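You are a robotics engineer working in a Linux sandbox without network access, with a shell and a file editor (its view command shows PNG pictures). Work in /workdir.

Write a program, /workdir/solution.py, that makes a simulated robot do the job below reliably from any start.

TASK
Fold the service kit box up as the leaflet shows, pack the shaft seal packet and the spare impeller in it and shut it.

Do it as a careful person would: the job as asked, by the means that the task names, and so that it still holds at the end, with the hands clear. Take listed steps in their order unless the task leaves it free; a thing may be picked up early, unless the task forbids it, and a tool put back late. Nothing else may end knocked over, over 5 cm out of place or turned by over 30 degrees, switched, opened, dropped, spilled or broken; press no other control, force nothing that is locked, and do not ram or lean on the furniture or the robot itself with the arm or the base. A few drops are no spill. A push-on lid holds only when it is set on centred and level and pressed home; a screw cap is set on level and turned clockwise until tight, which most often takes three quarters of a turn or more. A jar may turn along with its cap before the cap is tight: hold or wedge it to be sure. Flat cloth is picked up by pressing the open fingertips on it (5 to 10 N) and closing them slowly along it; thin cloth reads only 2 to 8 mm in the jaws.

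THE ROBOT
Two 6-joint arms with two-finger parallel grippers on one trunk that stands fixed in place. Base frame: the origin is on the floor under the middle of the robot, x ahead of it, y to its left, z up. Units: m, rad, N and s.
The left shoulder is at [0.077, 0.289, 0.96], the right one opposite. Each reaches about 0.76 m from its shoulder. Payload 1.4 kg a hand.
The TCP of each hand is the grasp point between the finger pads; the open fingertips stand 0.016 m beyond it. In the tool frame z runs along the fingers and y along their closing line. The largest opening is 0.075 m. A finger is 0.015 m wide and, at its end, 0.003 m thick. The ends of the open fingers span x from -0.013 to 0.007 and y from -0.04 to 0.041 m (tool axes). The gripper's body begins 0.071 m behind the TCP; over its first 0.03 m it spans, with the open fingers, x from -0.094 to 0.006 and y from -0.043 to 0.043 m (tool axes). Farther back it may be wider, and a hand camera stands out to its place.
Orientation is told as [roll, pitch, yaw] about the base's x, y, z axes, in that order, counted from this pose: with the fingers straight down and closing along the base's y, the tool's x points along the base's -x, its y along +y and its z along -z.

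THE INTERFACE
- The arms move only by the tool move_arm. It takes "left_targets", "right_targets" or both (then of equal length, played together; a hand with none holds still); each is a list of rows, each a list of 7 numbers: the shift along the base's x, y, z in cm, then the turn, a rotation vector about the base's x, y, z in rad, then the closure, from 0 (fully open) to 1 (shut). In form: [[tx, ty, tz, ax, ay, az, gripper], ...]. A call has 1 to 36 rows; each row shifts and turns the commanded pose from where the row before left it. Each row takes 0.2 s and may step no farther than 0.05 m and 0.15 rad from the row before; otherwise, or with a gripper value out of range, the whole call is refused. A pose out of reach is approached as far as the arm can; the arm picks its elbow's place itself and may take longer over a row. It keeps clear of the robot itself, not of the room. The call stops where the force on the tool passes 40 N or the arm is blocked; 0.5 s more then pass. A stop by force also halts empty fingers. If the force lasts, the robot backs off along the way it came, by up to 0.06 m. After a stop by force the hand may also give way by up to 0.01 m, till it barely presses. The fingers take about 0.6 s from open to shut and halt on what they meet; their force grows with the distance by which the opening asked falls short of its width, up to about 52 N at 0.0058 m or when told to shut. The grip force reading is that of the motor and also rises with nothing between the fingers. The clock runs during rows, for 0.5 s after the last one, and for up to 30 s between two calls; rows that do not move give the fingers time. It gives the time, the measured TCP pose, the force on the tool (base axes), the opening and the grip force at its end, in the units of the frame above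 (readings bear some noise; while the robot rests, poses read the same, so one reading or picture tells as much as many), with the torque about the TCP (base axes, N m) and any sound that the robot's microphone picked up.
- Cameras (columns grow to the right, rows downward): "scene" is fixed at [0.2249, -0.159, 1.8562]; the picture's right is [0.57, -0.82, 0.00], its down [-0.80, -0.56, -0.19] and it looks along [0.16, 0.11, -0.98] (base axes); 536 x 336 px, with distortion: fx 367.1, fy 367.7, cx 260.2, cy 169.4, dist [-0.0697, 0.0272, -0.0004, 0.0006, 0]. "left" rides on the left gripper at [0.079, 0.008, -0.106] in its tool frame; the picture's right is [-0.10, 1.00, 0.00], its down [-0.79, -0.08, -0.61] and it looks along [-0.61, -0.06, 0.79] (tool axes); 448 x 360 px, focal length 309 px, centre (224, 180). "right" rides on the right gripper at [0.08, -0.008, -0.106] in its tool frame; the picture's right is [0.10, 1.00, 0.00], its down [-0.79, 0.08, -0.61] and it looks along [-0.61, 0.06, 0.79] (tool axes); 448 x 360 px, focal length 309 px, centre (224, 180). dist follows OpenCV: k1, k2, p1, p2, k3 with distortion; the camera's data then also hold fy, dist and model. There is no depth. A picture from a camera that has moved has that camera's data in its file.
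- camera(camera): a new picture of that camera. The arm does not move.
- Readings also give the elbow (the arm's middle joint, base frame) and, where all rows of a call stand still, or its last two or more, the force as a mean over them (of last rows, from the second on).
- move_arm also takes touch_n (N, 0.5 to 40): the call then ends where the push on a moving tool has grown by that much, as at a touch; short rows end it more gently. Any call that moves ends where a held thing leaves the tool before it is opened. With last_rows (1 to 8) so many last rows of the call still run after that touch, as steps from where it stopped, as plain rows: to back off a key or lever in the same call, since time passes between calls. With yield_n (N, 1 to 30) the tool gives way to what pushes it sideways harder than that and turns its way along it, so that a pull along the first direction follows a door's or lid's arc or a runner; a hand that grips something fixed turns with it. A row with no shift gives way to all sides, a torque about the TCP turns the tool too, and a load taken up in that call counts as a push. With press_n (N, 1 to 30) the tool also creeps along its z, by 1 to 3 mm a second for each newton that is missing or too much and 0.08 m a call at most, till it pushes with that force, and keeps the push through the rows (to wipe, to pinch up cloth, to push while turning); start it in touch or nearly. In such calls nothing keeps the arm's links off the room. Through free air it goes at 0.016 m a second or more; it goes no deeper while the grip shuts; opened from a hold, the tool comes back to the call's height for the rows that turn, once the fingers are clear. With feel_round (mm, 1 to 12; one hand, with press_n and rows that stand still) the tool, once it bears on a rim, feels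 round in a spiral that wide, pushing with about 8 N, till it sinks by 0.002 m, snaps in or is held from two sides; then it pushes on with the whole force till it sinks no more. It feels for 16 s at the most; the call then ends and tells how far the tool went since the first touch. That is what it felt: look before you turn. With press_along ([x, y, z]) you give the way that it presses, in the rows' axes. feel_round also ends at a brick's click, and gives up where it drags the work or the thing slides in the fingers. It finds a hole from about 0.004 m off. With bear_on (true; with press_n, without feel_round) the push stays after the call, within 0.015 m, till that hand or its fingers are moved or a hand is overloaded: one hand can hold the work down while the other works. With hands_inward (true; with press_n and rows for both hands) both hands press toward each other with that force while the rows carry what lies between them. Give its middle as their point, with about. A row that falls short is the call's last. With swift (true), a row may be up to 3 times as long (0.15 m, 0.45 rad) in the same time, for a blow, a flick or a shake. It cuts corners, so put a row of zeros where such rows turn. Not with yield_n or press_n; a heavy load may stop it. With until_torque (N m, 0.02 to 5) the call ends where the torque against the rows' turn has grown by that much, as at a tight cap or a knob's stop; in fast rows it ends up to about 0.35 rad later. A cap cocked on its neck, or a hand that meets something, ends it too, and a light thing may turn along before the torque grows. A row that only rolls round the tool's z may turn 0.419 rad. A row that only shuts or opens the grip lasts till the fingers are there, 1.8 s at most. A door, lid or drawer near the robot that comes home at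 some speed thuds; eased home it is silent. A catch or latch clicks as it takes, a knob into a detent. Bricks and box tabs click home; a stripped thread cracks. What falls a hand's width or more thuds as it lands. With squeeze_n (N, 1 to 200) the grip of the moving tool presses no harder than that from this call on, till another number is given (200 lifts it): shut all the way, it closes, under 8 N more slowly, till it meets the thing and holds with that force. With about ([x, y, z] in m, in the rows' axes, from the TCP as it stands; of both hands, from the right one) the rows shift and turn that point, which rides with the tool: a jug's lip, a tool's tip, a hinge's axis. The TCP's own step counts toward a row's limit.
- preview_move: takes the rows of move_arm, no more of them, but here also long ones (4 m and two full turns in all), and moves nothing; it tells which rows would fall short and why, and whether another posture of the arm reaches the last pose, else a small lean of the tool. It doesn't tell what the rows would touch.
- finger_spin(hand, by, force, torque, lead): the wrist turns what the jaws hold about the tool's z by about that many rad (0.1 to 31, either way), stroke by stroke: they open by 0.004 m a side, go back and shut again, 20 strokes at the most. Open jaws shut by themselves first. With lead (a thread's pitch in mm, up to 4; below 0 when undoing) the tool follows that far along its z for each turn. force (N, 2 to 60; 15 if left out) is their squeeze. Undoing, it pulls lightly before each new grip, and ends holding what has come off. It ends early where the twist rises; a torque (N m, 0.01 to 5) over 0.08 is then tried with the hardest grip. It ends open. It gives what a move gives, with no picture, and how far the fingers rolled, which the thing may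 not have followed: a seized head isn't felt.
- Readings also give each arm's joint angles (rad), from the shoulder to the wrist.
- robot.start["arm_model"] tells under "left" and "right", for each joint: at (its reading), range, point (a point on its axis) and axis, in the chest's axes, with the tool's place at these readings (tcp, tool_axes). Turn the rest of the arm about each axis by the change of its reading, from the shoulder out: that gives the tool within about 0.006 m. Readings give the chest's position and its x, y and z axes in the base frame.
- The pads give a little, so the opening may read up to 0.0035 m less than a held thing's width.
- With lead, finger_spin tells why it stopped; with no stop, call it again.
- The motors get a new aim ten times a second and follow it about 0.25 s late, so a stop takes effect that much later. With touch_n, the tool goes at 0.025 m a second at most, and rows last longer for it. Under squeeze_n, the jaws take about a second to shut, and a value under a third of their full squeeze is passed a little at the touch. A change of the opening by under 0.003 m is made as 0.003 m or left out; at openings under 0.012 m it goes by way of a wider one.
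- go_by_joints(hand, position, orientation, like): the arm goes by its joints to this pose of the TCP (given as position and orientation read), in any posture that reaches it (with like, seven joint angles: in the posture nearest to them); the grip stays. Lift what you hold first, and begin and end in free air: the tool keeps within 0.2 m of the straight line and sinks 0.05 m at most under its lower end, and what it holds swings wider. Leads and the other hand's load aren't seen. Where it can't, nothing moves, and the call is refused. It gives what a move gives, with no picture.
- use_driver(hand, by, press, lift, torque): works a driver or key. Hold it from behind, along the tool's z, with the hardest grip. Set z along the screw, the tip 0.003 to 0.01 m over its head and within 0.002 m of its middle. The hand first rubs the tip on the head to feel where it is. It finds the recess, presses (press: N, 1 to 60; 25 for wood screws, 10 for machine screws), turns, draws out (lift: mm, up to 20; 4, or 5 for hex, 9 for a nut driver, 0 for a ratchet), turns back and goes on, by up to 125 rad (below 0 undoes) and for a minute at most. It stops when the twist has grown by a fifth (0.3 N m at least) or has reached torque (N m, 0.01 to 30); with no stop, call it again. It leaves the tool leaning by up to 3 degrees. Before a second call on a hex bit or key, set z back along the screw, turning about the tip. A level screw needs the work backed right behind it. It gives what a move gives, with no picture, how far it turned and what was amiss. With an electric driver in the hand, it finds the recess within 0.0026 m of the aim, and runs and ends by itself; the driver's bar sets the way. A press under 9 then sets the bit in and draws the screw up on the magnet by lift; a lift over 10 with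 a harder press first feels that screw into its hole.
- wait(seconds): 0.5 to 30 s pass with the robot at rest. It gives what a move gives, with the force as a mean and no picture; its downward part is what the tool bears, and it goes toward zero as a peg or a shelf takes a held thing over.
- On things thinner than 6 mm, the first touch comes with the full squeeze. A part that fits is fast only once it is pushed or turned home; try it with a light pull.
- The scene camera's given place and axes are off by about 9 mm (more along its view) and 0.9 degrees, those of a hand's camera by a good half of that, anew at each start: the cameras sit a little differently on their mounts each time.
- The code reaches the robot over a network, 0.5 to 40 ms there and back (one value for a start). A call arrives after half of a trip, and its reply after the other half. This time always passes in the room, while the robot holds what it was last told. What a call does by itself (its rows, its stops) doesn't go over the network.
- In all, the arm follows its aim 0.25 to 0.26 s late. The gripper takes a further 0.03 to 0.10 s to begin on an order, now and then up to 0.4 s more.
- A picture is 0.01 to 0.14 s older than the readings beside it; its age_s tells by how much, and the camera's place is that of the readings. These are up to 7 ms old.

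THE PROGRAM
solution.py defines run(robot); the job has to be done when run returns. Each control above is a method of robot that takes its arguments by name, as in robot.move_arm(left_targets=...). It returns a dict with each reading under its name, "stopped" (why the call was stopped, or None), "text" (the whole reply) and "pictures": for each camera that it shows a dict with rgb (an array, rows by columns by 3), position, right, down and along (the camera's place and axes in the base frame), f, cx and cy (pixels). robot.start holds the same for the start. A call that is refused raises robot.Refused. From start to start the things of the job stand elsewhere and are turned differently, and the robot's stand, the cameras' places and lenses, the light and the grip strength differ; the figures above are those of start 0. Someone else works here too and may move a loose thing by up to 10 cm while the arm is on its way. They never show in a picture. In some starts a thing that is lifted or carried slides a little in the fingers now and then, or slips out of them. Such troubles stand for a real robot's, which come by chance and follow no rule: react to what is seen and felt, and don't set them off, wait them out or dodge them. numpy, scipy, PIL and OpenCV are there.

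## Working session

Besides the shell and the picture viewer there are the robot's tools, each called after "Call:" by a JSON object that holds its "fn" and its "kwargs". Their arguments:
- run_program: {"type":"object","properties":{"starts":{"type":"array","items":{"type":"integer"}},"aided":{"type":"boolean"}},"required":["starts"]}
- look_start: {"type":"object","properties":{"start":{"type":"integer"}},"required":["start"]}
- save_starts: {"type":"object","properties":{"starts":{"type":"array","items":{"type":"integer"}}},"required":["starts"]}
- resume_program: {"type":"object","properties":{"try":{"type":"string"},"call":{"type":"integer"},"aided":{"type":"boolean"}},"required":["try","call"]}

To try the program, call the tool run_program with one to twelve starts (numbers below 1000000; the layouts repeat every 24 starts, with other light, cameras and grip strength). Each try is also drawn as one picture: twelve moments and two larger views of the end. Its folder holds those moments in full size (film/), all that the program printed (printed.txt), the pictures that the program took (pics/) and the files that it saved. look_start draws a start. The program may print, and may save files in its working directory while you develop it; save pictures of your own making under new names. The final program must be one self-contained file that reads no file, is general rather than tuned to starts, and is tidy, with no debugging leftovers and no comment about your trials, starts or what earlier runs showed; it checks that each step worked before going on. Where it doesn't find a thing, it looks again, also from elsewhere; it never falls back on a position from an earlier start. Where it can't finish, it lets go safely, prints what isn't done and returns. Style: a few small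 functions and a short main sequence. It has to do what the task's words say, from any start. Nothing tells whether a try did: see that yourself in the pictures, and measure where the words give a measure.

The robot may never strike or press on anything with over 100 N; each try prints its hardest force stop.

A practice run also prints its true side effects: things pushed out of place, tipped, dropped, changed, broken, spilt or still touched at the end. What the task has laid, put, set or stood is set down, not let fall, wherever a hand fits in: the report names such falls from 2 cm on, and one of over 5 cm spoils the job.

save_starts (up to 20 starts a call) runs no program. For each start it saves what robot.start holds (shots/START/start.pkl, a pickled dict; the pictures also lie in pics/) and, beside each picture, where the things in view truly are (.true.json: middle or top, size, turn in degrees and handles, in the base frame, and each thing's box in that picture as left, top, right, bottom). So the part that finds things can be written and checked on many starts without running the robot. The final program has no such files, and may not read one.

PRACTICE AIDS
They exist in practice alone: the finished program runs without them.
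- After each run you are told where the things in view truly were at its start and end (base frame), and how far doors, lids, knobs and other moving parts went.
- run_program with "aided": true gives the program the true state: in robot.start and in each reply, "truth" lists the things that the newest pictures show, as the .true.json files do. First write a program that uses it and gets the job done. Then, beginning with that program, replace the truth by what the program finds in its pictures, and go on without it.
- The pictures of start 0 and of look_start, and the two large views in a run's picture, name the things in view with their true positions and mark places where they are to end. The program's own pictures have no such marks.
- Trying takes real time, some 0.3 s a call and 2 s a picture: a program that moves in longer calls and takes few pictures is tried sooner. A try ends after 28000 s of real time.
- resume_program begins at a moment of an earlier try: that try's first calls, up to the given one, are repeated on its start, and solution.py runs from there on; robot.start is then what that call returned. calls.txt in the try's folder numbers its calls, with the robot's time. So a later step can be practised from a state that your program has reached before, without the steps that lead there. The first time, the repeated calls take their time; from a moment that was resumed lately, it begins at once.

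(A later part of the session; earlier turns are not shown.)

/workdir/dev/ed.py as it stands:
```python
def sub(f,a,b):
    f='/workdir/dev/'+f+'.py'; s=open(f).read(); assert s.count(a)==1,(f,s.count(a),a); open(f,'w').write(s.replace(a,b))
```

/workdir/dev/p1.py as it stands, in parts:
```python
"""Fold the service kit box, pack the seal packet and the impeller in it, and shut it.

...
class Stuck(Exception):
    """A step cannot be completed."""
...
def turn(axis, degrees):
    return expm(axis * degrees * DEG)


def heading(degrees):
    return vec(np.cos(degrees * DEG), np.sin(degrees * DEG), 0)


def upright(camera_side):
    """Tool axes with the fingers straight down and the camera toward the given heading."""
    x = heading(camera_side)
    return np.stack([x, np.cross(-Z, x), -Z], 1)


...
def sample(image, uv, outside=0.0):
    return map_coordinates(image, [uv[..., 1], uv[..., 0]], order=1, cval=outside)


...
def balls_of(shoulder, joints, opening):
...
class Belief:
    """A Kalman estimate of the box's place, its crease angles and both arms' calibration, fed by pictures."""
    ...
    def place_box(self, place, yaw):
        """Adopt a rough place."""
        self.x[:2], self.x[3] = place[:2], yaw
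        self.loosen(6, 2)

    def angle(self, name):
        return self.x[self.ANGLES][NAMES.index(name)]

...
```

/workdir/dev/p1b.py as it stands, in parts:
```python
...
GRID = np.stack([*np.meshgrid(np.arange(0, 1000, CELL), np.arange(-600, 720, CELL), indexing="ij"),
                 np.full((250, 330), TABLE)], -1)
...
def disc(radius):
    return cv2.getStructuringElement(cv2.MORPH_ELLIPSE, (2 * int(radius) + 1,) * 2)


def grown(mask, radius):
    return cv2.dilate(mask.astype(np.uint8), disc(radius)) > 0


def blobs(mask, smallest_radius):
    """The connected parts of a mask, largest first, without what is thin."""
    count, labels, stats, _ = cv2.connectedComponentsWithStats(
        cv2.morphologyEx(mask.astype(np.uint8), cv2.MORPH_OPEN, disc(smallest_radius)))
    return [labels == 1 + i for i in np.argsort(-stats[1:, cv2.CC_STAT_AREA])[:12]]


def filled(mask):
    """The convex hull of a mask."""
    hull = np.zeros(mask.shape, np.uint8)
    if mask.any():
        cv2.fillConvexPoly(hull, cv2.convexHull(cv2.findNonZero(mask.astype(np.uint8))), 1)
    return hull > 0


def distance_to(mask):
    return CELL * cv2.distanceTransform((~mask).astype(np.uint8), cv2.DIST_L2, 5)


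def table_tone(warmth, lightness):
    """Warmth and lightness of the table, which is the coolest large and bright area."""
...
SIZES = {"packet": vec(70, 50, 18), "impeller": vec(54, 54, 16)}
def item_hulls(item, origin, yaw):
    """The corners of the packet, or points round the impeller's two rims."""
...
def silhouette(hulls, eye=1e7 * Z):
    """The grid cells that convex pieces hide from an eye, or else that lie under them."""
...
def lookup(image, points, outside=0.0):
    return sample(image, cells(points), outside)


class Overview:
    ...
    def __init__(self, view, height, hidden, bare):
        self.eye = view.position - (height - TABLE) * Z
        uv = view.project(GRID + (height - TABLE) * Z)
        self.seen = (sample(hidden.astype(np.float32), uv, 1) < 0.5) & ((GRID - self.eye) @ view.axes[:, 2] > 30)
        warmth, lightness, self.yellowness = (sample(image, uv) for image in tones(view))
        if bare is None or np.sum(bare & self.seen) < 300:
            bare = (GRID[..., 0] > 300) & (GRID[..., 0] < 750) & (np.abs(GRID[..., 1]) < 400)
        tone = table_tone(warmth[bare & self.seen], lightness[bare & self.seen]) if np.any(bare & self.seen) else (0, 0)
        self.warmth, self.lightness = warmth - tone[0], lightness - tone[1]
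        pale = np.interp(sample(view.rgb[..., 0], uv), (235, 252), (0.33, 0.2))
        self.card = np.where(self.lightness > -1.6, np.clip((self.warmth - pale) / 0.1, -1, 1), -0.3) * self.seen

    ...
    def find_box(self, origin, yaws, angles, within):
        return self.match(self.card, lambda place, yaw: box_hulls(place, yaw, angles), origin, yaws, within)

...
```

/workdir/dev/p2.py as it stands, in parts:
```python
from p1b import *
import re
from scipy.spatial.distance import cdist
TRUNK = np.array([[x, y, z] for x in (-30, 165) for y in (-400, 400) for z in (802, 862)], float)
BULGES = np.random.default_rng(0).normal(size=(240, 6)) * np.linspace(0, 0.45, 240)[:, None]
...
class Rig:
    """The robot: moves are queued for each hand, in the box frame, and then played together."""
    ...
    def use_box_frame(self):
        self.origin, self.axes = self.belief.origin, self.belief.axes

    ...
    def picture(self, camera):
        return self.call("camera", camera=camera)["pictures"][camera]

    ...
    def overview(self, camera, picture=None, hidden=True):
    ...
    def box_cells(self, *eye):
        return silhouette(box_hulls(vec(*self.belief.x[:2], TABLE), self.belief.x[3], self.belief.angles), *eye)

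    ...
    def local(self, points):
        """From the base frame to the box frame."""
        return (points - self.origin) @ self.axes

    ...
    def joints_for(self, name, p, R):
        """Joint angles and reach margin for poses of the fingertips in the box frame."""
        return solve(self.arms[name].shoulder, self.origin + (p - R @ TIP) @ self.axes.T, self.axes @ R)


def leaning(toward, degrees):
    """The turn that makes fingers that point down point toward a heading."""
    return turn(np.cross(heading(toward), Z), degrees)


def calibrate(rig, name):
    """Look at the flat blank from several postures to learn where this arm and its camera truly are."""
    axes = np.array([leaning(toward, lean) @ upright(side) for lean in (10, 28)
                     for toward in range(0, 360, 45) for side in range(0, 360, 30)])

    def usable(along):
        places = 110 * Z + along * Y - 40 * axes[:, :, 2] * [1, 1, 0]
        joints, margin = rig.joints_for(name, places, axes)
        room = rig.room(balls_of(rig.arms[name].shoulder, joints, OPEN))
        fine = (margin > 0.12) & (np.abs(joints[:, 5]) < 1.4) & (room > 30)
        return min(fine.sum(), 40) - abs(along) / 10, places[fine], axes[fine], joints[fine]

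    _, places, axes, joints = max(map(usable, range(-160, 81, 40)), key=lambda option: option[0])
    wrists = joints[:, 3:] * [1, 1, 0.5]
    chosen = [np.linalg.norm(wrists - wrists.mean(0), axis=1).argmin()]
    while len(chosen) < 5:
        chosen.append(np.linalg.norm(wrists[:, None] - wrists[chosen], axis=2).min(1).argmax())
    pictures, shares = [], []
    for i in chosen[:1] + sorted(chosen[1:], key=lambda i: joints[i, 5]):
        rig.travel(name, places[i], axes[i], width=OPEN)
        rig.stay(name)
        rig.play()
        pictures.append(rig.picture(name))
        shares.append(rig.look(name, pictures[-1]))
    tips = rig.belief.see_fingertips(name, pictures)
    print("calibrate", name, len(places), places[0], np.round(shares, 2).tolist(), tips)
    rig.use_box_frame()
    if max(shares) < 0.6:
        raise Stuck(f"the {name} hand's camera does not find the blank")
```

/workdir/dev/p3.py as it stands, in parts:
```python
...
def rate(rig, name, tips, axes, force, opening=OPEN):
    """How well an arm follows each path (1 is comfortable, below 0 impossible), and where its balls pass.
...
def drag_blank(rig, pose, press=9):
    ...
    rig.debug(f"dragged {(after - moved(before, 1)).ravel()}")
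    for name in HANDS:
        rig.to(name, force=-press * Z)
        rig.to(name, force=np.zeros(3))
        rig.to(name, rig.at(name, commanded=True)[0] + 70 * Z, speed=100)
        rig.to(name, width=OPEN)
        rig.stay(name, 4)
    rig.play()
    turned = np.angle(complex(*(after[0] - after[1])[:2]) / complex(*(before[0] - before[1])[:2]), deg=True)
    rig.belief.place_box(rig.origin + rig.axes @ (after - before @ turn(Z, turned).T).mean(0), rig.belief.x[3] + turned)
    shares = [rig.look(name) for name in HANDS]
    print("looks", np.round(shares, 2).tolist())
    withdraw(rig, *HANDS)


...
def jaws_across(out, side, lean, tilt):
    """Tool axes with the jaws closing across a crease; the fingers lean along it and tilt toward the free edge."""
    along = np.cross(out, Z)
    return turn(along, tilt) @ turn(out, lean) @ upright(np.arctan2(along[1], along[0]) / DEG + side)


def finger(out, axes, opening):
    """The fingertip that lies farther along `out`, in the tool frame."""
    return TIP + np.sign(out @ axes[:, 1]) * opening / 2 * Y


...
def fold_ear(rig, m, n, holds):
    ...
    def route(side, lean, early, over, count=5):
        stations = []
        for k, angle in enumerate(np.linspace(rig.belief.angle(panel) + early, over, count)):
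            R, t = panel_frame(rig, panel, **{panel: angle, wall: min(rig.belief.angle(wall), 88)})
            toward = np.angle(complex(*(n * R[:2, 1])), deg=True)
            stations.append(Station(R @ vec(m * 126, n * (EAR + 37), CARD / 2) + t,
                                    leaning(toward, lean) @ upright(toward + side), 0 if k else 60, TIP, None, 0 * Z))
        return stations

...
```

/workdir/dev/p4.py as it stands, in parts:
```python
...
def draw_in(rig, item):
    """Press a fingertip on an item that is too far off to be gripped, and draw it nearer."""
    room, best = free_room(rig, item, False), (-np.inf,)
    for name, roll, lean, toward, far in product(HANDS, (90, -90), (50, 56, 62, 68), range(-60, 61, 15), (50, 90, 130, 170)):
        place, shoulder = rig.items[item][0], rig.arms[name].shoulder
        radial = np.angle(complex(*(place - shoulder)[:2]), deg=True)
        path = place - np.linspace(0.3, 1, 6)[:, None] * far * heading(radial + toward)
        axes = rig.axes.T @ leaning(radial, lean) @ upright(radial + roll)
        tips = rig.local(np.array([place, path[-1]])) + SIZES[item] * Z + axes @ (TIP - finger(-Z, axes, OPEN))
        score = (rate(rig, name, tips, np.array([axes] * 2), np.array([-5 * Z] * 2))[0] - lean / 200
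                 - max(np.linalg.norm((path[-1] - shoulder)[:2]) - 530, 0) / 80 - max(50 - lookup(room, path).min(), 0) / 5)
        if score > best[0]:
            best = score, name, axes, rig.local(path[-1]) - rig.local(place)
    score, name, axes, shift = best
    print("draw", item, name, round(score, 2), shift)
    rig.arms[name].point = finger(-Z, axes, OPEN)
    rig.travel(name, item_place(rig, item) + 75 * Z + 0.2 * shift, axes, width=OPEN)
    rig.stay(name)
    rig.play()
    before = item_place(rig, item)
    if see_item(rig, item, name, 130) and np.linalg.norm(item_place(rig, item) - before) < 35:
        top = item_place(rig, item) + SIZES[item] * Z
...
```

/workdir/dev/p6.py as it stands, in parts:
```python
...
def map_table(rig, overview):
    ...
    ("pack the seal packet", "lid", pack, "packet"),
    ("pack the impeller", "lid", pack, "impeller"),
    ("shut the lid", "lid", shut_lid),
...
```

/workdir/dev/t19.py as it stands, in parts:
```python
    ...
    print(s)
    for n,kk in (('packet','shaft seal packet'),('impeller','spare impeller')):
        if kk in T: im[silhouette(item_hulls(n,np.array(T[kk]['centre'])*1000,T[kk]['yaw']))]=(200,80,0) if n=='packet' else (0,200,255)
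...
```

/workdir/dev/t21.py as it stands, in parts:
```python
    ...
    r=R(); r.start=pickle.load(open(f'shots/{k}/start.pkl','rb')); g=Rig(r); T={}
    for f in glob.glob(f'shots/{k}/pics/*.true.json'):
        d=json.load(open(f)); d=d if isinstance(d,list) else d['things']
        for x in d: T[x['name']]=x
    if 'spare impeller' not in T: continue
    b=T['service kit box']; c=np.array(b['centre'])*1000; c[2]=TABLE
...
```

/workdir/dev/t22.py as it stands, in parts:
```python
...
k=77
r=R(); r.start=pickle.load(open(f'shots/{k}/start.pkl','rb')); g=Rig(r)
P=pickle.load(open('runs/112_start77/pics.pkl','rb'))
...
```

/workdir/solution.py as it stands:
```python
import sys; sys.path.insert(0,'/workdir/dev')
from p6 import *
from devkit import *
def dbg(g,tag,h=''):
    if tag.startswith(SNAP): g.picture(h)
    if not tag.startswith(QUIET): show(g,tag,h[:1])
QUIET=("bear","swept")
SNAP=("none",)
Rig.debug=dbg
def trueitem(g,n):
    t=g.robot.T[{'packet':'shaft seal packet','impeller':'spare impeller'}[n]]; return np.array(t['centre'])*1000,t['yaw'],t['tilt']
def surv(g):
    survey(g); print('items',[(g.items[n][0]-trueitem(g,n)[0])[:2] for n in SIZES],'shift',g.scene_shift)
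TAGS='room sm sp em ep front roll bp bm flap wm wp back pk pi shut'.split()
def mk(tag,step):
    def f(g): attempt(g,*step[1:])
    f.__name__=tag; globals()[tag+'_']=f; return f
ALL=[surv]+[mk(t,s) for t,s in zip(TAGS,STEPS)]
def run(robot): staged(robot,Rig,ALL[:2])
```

View /workdir/dev/out/m.png

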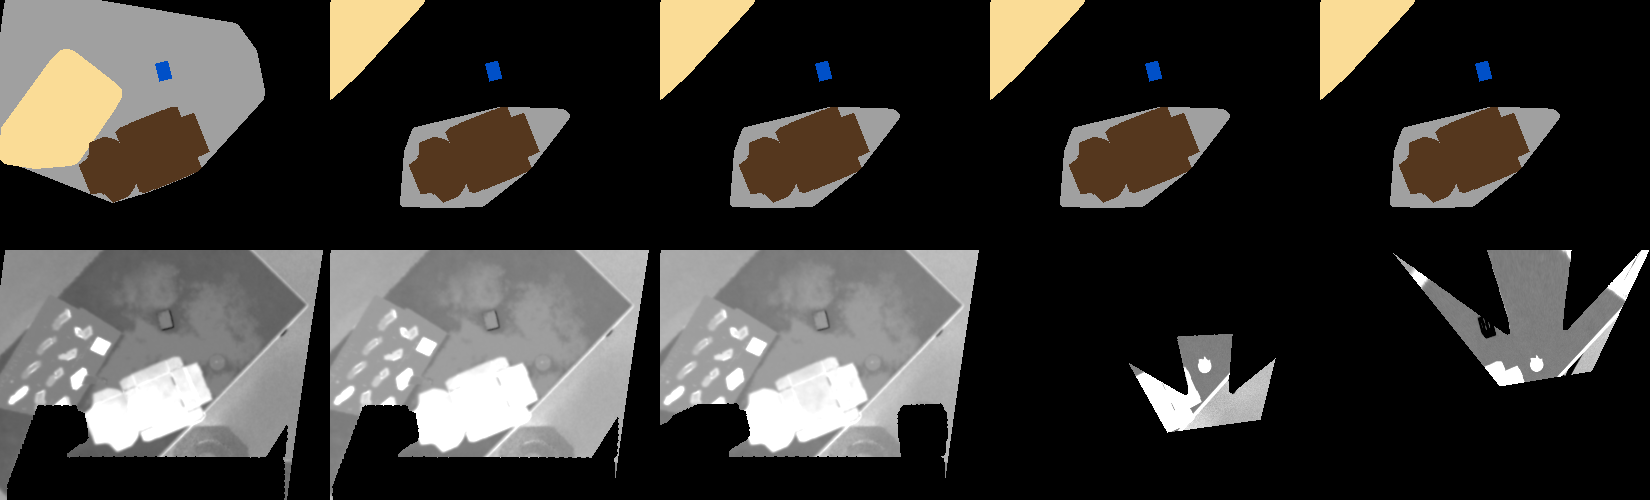

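```bash
cd /workdir; cat > dev/e2.py <<'E'
from ed import sub
sub('p1b','''        if bare is None or np.sum(bare & self.seen) < 300:
            bare = (GRID[..., 0] > 300) & (GRID[..., 0] < 750) & (np.abs(GRID[..., 1]) < 400)
        tone = table_tone(warmth[bare & self.seen], lightness[bare & self.seen]) if np.any(bare & self.seen) else (0, 0)
        self.warmth, self.lightness = warmth - tone[0], lightness - tone[1]
''','''        glare = sample(view.rgb[..., 2], uv) > 246
        if bare is None or np.sum(bare & self.seen & ~glare) < 300:
            bare = (GRID[..., 0] > 300) & (GRID[..., 0] < 750) & (np.abs(GRID[..., 1]) < 400)
        bare = bare & self.seen & ~glare
        tone = table_tone(warmth[bare], lightness[bare]) if bare.any() else (0, 0)
        self.warmth, self.lightness = np.where(glare, 0, warmth - tone[0]), lightness - tone[1]
''')
sub('p2','''    axes = np.array([leaning(toward, lean) @ upright(side) for lean in (10, 28)
                     for toward in range(0, 360, 45) for side in range(0, 360, 30)])

    def usable(along):
        places = 110 * Z + along * Y - 40 * axes[:, :, 2] * [1, 1, 0]
        joints, margin = rig.joints_for(name, places, axes)
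        room = rig.room(balls_of(rig.arms[name].shoulder, joints, OPEN))
        fine = (margin > 0.12) & (np.abs(joints[:, 5]) < 1.4) & (room > 30)
        return min(fine.sum(), 40) - abs(along) / 10, places[fine], axes[fine], joints[fine]

    _, places, axes, joints = max(map(usable, range(-160, 81, 40)), key=lambda option: option[0])
''','''    axes = np.array([leaning(toward, lean) @ upright(side) for lean in (10, 28)
                     for toward in range(0, 360, 45) for side in range(0, 360, 30)])
    sight = axes @ rig.arms[name].mount[1][:, 2]

    def usable(spot):
        places = vec(*spot, 110) - 40 * axes[:, :, 2] * [1, 1, 0]
        joints, margin = rig.joints_for(name, places, axes)
        room = rig.room(balls_of(rig.arms[name].shoulder, joints, OPEN))
        on_blank = np.linalg.norm((places + 90 * sight - 50 * Y) * [1, 0.6, 0], axis=1) < 150
        fine = (margin > 0.12) & (np.abs(joints[:, 5]) < 1.4) & (room > 30) & on_blank
        return min(fine.sum(), 40) - np.linalg.norm(spot) / 10, places[fine], axes[fine], joints[fine]

    options = [option for option in map(usable, product(range(-180, 61, 60), range(-160, 81, 40))) if len(option[1]) > 4]
    if not options:
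        raise Stuck(f"the blank is out of the {name} arm's reach")
    _, places, axes, joints = max(options, key=lambda option: option[0])
''')
sub('p2','import re\n','import re\nfrom itertools import product\n')
sub('p4','''    for name, roll, lean, toward, far in product(HANDS, (90, -90), (50, 56, 62, 68), range(-60, 61, 15), (50, 90, 130, 170)):
        place, shoulder = rig.items[item][0], rig.arms[name].shoulder
        radial = np.angle(complex(*(place - shoulder)[:2]), deg=True)
        path = place - np.linspace(0.3, 1, 6)[:, None] * far * heading(radial + toward)
        axes = rig.axes.T @ leaning(radial, lean) @ upright(radial + roll)
        tips = rig.local(np.array([place, path[-1]])) + SIZES[item] * Z + axes @ (TIP - finger(-Z, axes, OPEN))
        score = (rate(rig, name, tips, np.array([axes] * 2), np.array([-5 * Z] * 2))[0] - lean / 200
                 - max(np.linalg.norm((path[-1] - shoulder)[:2]) - 530, 0) / 80 - max(50 - lookup(room, path).min(), 0) / 5)
        if score > best[0]:
            best = score, name, axes, rig.local(path[-1]) - rig.local(place)
''','''    place, home = rig.items[item][0], rig.arms["right"].shoulder
    for name, roll, lean, toward, far in product(HANDS, (90, -90), (50, 56, 62, 68), range(-60, 61, 15), range(50, 211, 40)):
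        path = place - np.linspace(0.3, 1, 6)[:, None] * far * heading(bearing(place - home) + toward)
        radial = bearing(place - rig.arms[name].shoulder)
        axes = rig.axes.T @ leaning(radial, lean) @ upright(radial + roll)
        tips = rig.local(np.array([place, path[-1]])) + SIZES[item] * Z + axes @ (TIP - finger(-Z, axes, OPEN))
        score = (rate(rig, name, tips, np.array([axes] * 2), np.array([-5 * Z] * 2))[0] - lean / 200 - far / 1000
                 - max(np.linalg.norm((path[-1] - home)[:2]) - 515, 0) / 80 - max(50 - lookup(room, path).min(), 0) / 5)
        if score > best[0]:
            best = score, name, axes, rig.local(path[-1]) - rig.local(place)
''')
sub('p1','''def upright(camera_side):''','''def bearing(direction):
    return np.arctan2(direction[1], direction[0]) / DEG


def upright(camera_side):''')
sub('p3','upright(np.arctan2(along[1], along[0]) / DEG + side)','upright(bearing(along) + side)')
sub('p3','toward = np.angle(complex(*(n * R[:2, 1])), deg=True)','toward = bearing(n * R[:, 1])')
sub('p3','''    turned = np.angle(complex(*(after[0] - after[1])[:2]) / complex(*(before[0] - before[1])[:2]), deg=True)
''','''    turned = bearing((after[0] - after[1]) @ turn(Z, bearing(before[0] - before[1])))
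''')
E
cd dev; python3 e2.py; cd ..; cat > dev/t23.py <<'E'
import sys,pickle,json,glob,os; sys.path.insert(0,'/workdir/dev')
from p6 import *
import p2
class R: pass
class Done(Exception): pass
ims=[]
def trav(g,name,p,R,width=None): g.P.append(p); 
Rig.travel=trav; Rig.stay=Rig.play=lambda *a:None; Rig.look=lambda *a:1; Rig.picture=lambda *a:None; Belief.see_fingertips=lambda *a:1
import io,contextlib
for k in sorted(map(int,os.listdir('shots'))):
    r=R(); r.start=pickle.load(open(f'shots/{k}/start.pkl','rb')); g=Rig(r); T={}
    for f in glob.glob(f'shots/{k}/pics/*.true.json'):
        d=json.load(open(f)); d=d if isinstance(d,list) else d['things']
        for x in d: T[x['name']]=x
    b=T['service kit box']; c=np.array(b['centre'])*1000; c[2]=TABLE
    o=g.overview('scene',r.start['pictures']['scene'])
    pl,yaw,ag=o.find_box(c,b['yaw']+np.arange(-4,5,2),g.belief.angles,80)
    g.belief.place_box(pl,yaw); map_table(g,o)
    g.belief.place_box(c,b['yaw']); g.scene_shift=c-pl; g.use_box_frame()
    map_table(g,g.overview('scene',r.start['pictures']['scene']))
    if k<24:
        g.P=[]; f=io.StringIO()
        with contextlib.redirect_stdout(f): calibrate(g,'left'); calibrate(g,'right')
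        print(k,[' '.join(l.split('[1')[0].split()[2:]) for l in f.getvalue().split('\n')[:2]])
    im=np.zeros(g.table.shape+(3,),np.uint8); im[g.table]=160; im[g.leaflet]=(150,220,250); im[g.box_cells()]=(30,55,85)
    for n,kk in (('packet','shaft seal packet'),('impeller','spare impeller')):
        if kk in T: im[silhouette(item_hulls(n,np.array(T[kk]['centre'])*1000,T[kk]['yaw']))]=(200,80,0) if n=='packet' else (0,200,255)
    im=cv2.resize(im[::-1,::-1].copy(),None,fx=0.55,fy=0.55); cv2.putText(im,str(k),(3,130),0,0.5,(0,0,255),1); ims.append(im)
ims+=[ims[0]*0]*(-len(ims)%9)
cv2.imwrite('dev/out/m.png',np.vstack([np.hstack(ims[i:i+9]) for i in range(0,len(ims),9)]))
E
python3 dev/t23.py
```

```text
0 ['77 [ -6.94592711 0. 110. ]', '38 [ -6.94592711 0. 110. ]']
1 ['76 [ -6.94592711 0. 110. ]', '43 [-126.94592711 -40. 110. ]']
2 ['41 [ -6.94592711 0. 110. ]', '27 [-126.94592711 -40. 110. ]']
3 ['74 [ -6.94592711 0. 110. ]', '42 [-66.94592711 0. 110. ]']
4 ['55 [ -6.94592711 0. 110. ]', '39 [-66.94592711 0. 110. ]']
5 ['71 [ -6.94592711 0. 110. ]', '39 [ -6.94592711 -40. 110. ]']
6 ['77 [ -6.94592711 0. 110. ]', '40 [-126.94592711 0. 110. ]']
7 ['42 [ -6.94592711 0. 110. ]', '34 [-126.94592711 -80. 110. ]']
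8 ['77 [ -6.94592711 0. 110. ]', '42 [-126.94592711 -80. 110. ]']
9 ['82 [ -6.94592711 0. 110. ]', '42 [ -6.94592711 -40. 110. ]']
10 ['85 [ -6.94592711 0. 110. ]', '40 [ -66.94592711 -120. 110. ]']
11 ['82 [ -6.94592711 0. 110. ]', '46 [ -6.94592711 0. 110. ]']
12 ['74 [ -6.94592711 0. 110. ]', '44 [-66.94592711 0. 110. ]']
13 ['51 [ -6.94592711 0. 110. ]', '39 [ -6.94592711 40. 110. ]']
14 ['83 [ -6.94592711 0. 110. ]', '38 [-66.94592711 0. 110. ]']
15 ['40 [ -6.94592711 0. 110. ]', '41 [-126.94592711 -80. 110. ]']
16 ['82 [ -6.94592711 0. 110. ]', '41 [ -6.94592711 -40. 110. ]']
17 ['75 [ -6.94592711 0. 110. ]', '46 [-66.94592711 -40. 110. ]']
18 ['89 [ -6.94592711 0. 110. ]', '40 [ -66.94592711 -120. 110. ]']
19 ['59 [ -6.94592711 0. 110. ]', '40 [-126.94592711 -80. 110. ]']
20 ['40 [ -6.94592711 0. 110. ]', '20 [-126.94592711 -80. 110. ]']
21 ['40 [ -6.94592711 40. 110. ]', '38 [-66.94592711 -40. 110. ]']
22 ['79 [ -6.94592711 0. 110. ]', '42 [-66.94592711 40. 110. ]']
23 ['73 [ -6.94592711 0. 110. ]', '43 [ -66.94592711 -120. 110. ]']
```

View /workdir/dev/out/m.png

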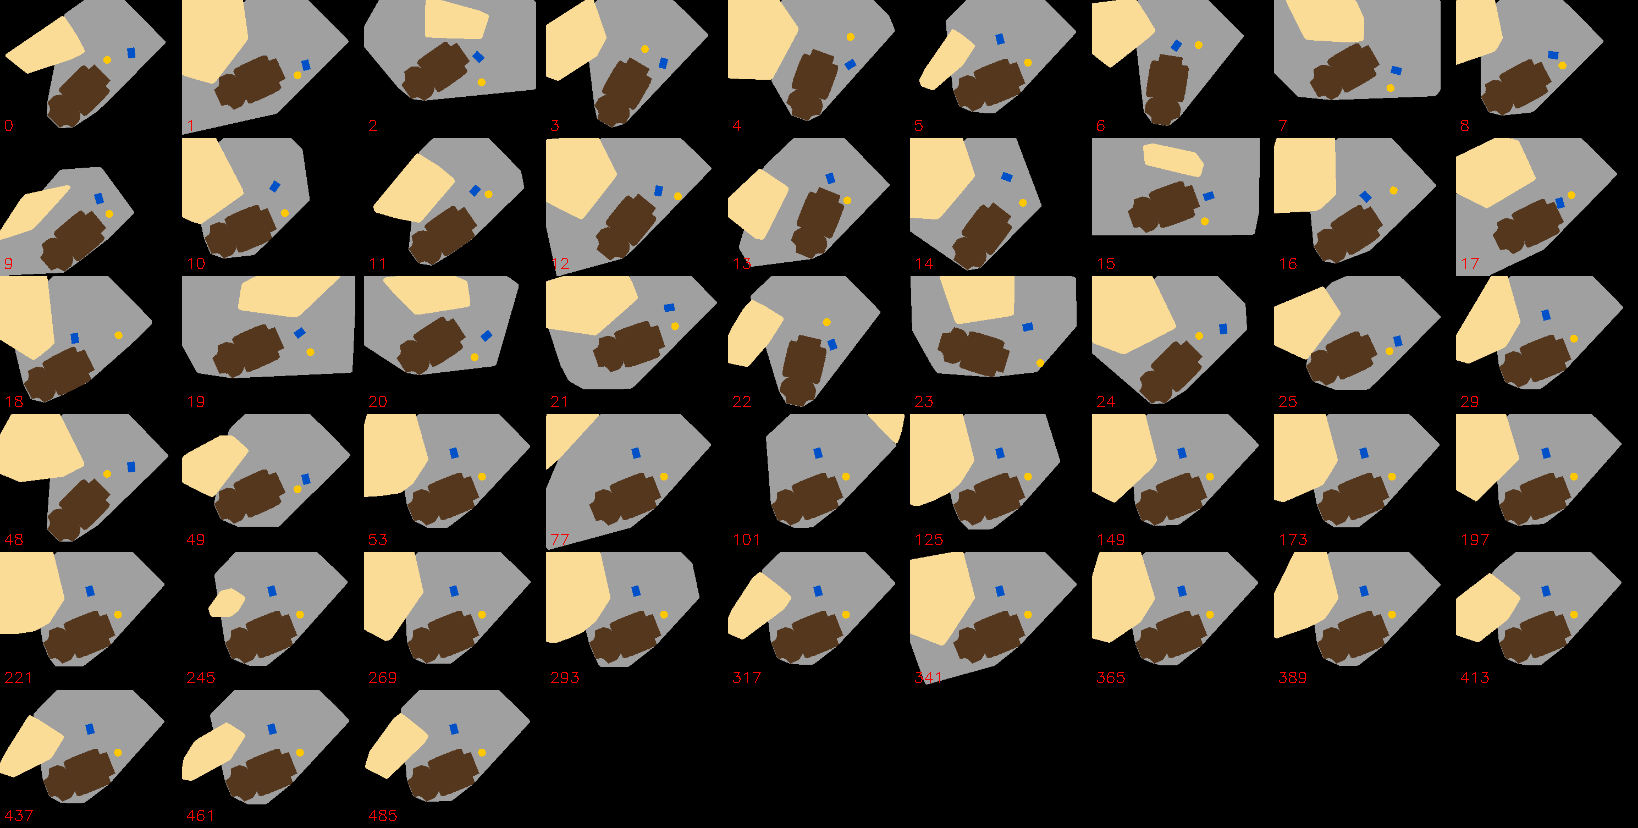

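```bash
cd /workdir; cat > dev/e3.py <<'E'
from ed import sub
sub('p1b','''        glare = sample(view.rgb[..., 2], uv) > 246
''','''        self.glare = glare = sample(view.rgb[..., 2], uv) > 246
''')
sub('p1b','''        for reach in (0, 10):
            parts = blobs(grown(cream, reach), 3)
            if parts and parts[0].sum() > 1500:
                return filled(parts[0])
        return np.zeros_like(box)
''','''        cream = cv2.morphologyEx(cream.astype(np.uint8), cv2.MORPH_OPEN, disc(1)) > 0
        parts, near = blobs(cream | grown(cream, 10) & self.glare, 2), distance_to(box) < 350
        return filled(max(parts, key=lambda part: np.sum(part & near & filled(table)), default=~near & near))
''')
E
cd dev; python3 e3.py; cd ..; sed -i 's/if k<24:/if 0:/' dev/t23.py; python3 dev/t23.py
```

```text
(no output)
```

View /workdir/dev/out/m.png

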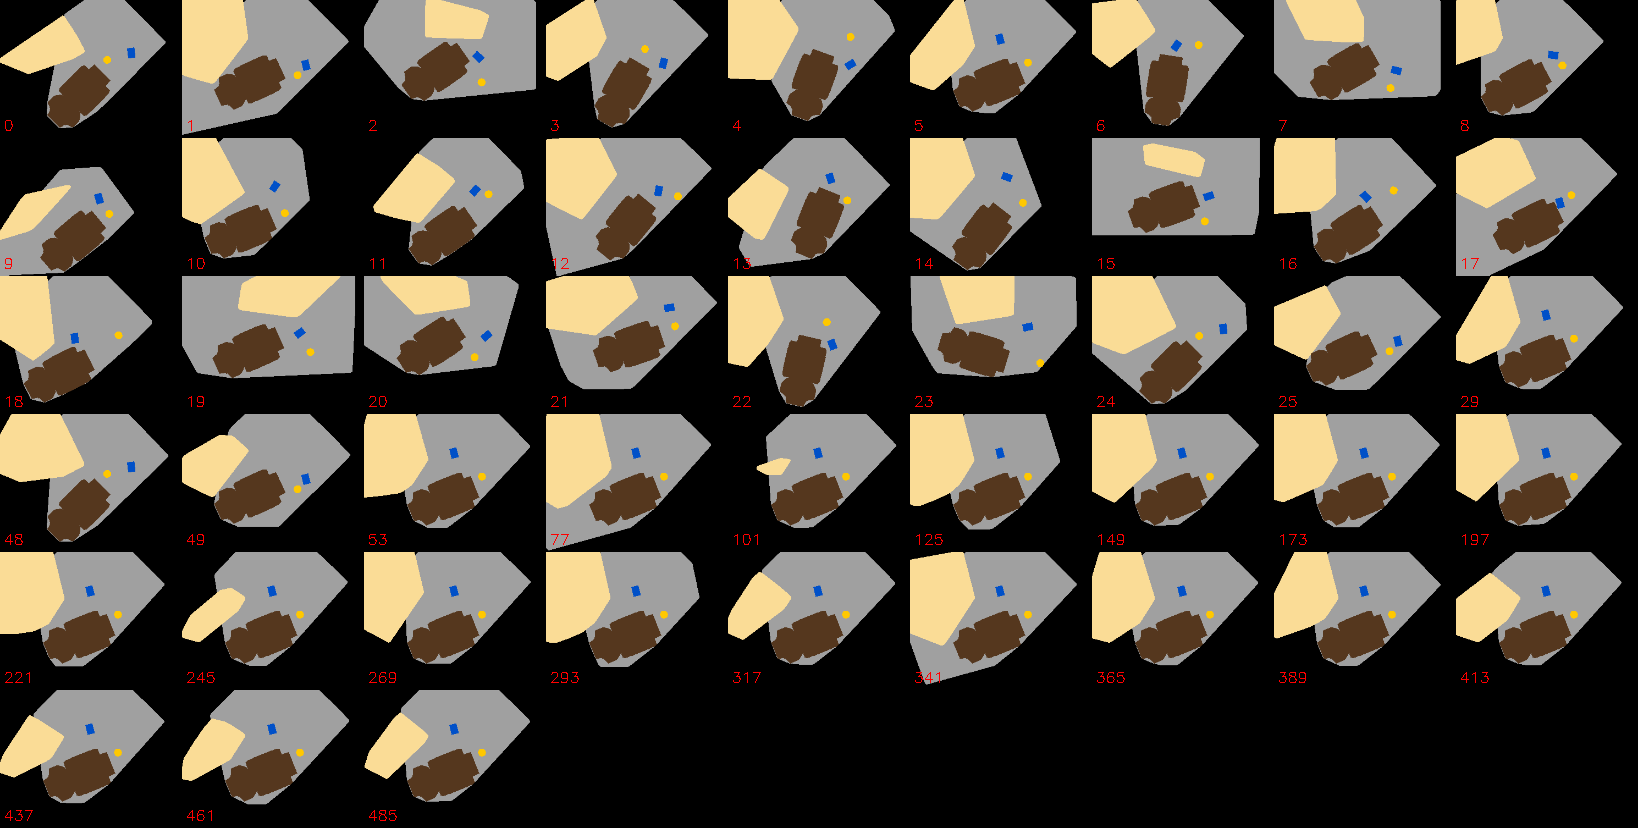

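```bash
cd /workdir; cat > dev/e4.py <<'E'
from ed import sub
sub('p1b','''        self.glare = glare = sample(view.rgb[..., 2], uv) > 246
''','''        self.clipped, glare = sample(view.rgb.max(2), uv) > 244, sample(view.rgb[..., 2], uv) > 246
''')
sub('p1b','& self.glare, 2)','& self.clipped, 2)')
sub('p1b','default=~near & near))','default=np.zeros_like(box)))')
E
cd dev; python3 e4.py; cd ..; sed -i 's/^    if 0:/    print(k,g.leaflet.sum()\/\/100,end="; ")\n    if 0:/' dev/t23.py; python3 dev/t23.py; sed -i 's/ALL\[:2\]/ALL/' solution.py
```

```text
0 85; 1 150; 2 80; 3 110; 4 154; 5 117; 6 101; 7 91; 8 81; 9 101; 10 129; 11 104; 12 145; 13 87; 14 141; 15 67; 16 145; 17 130; 18 127; 19 100; 20 85; 21 145; 22 130; 23 98; 24 170; 25 106; 29 118; 48 152; 49 128; 53 148; 77 164; 101 79; 125 159; 149 150; 173 151; 197 140; 221 151; 245 76; 269 140; 293 159; 317 83; 341 156; 365 148; 389 134; 413 94; 437 145; 461 150; 485 73; 
```

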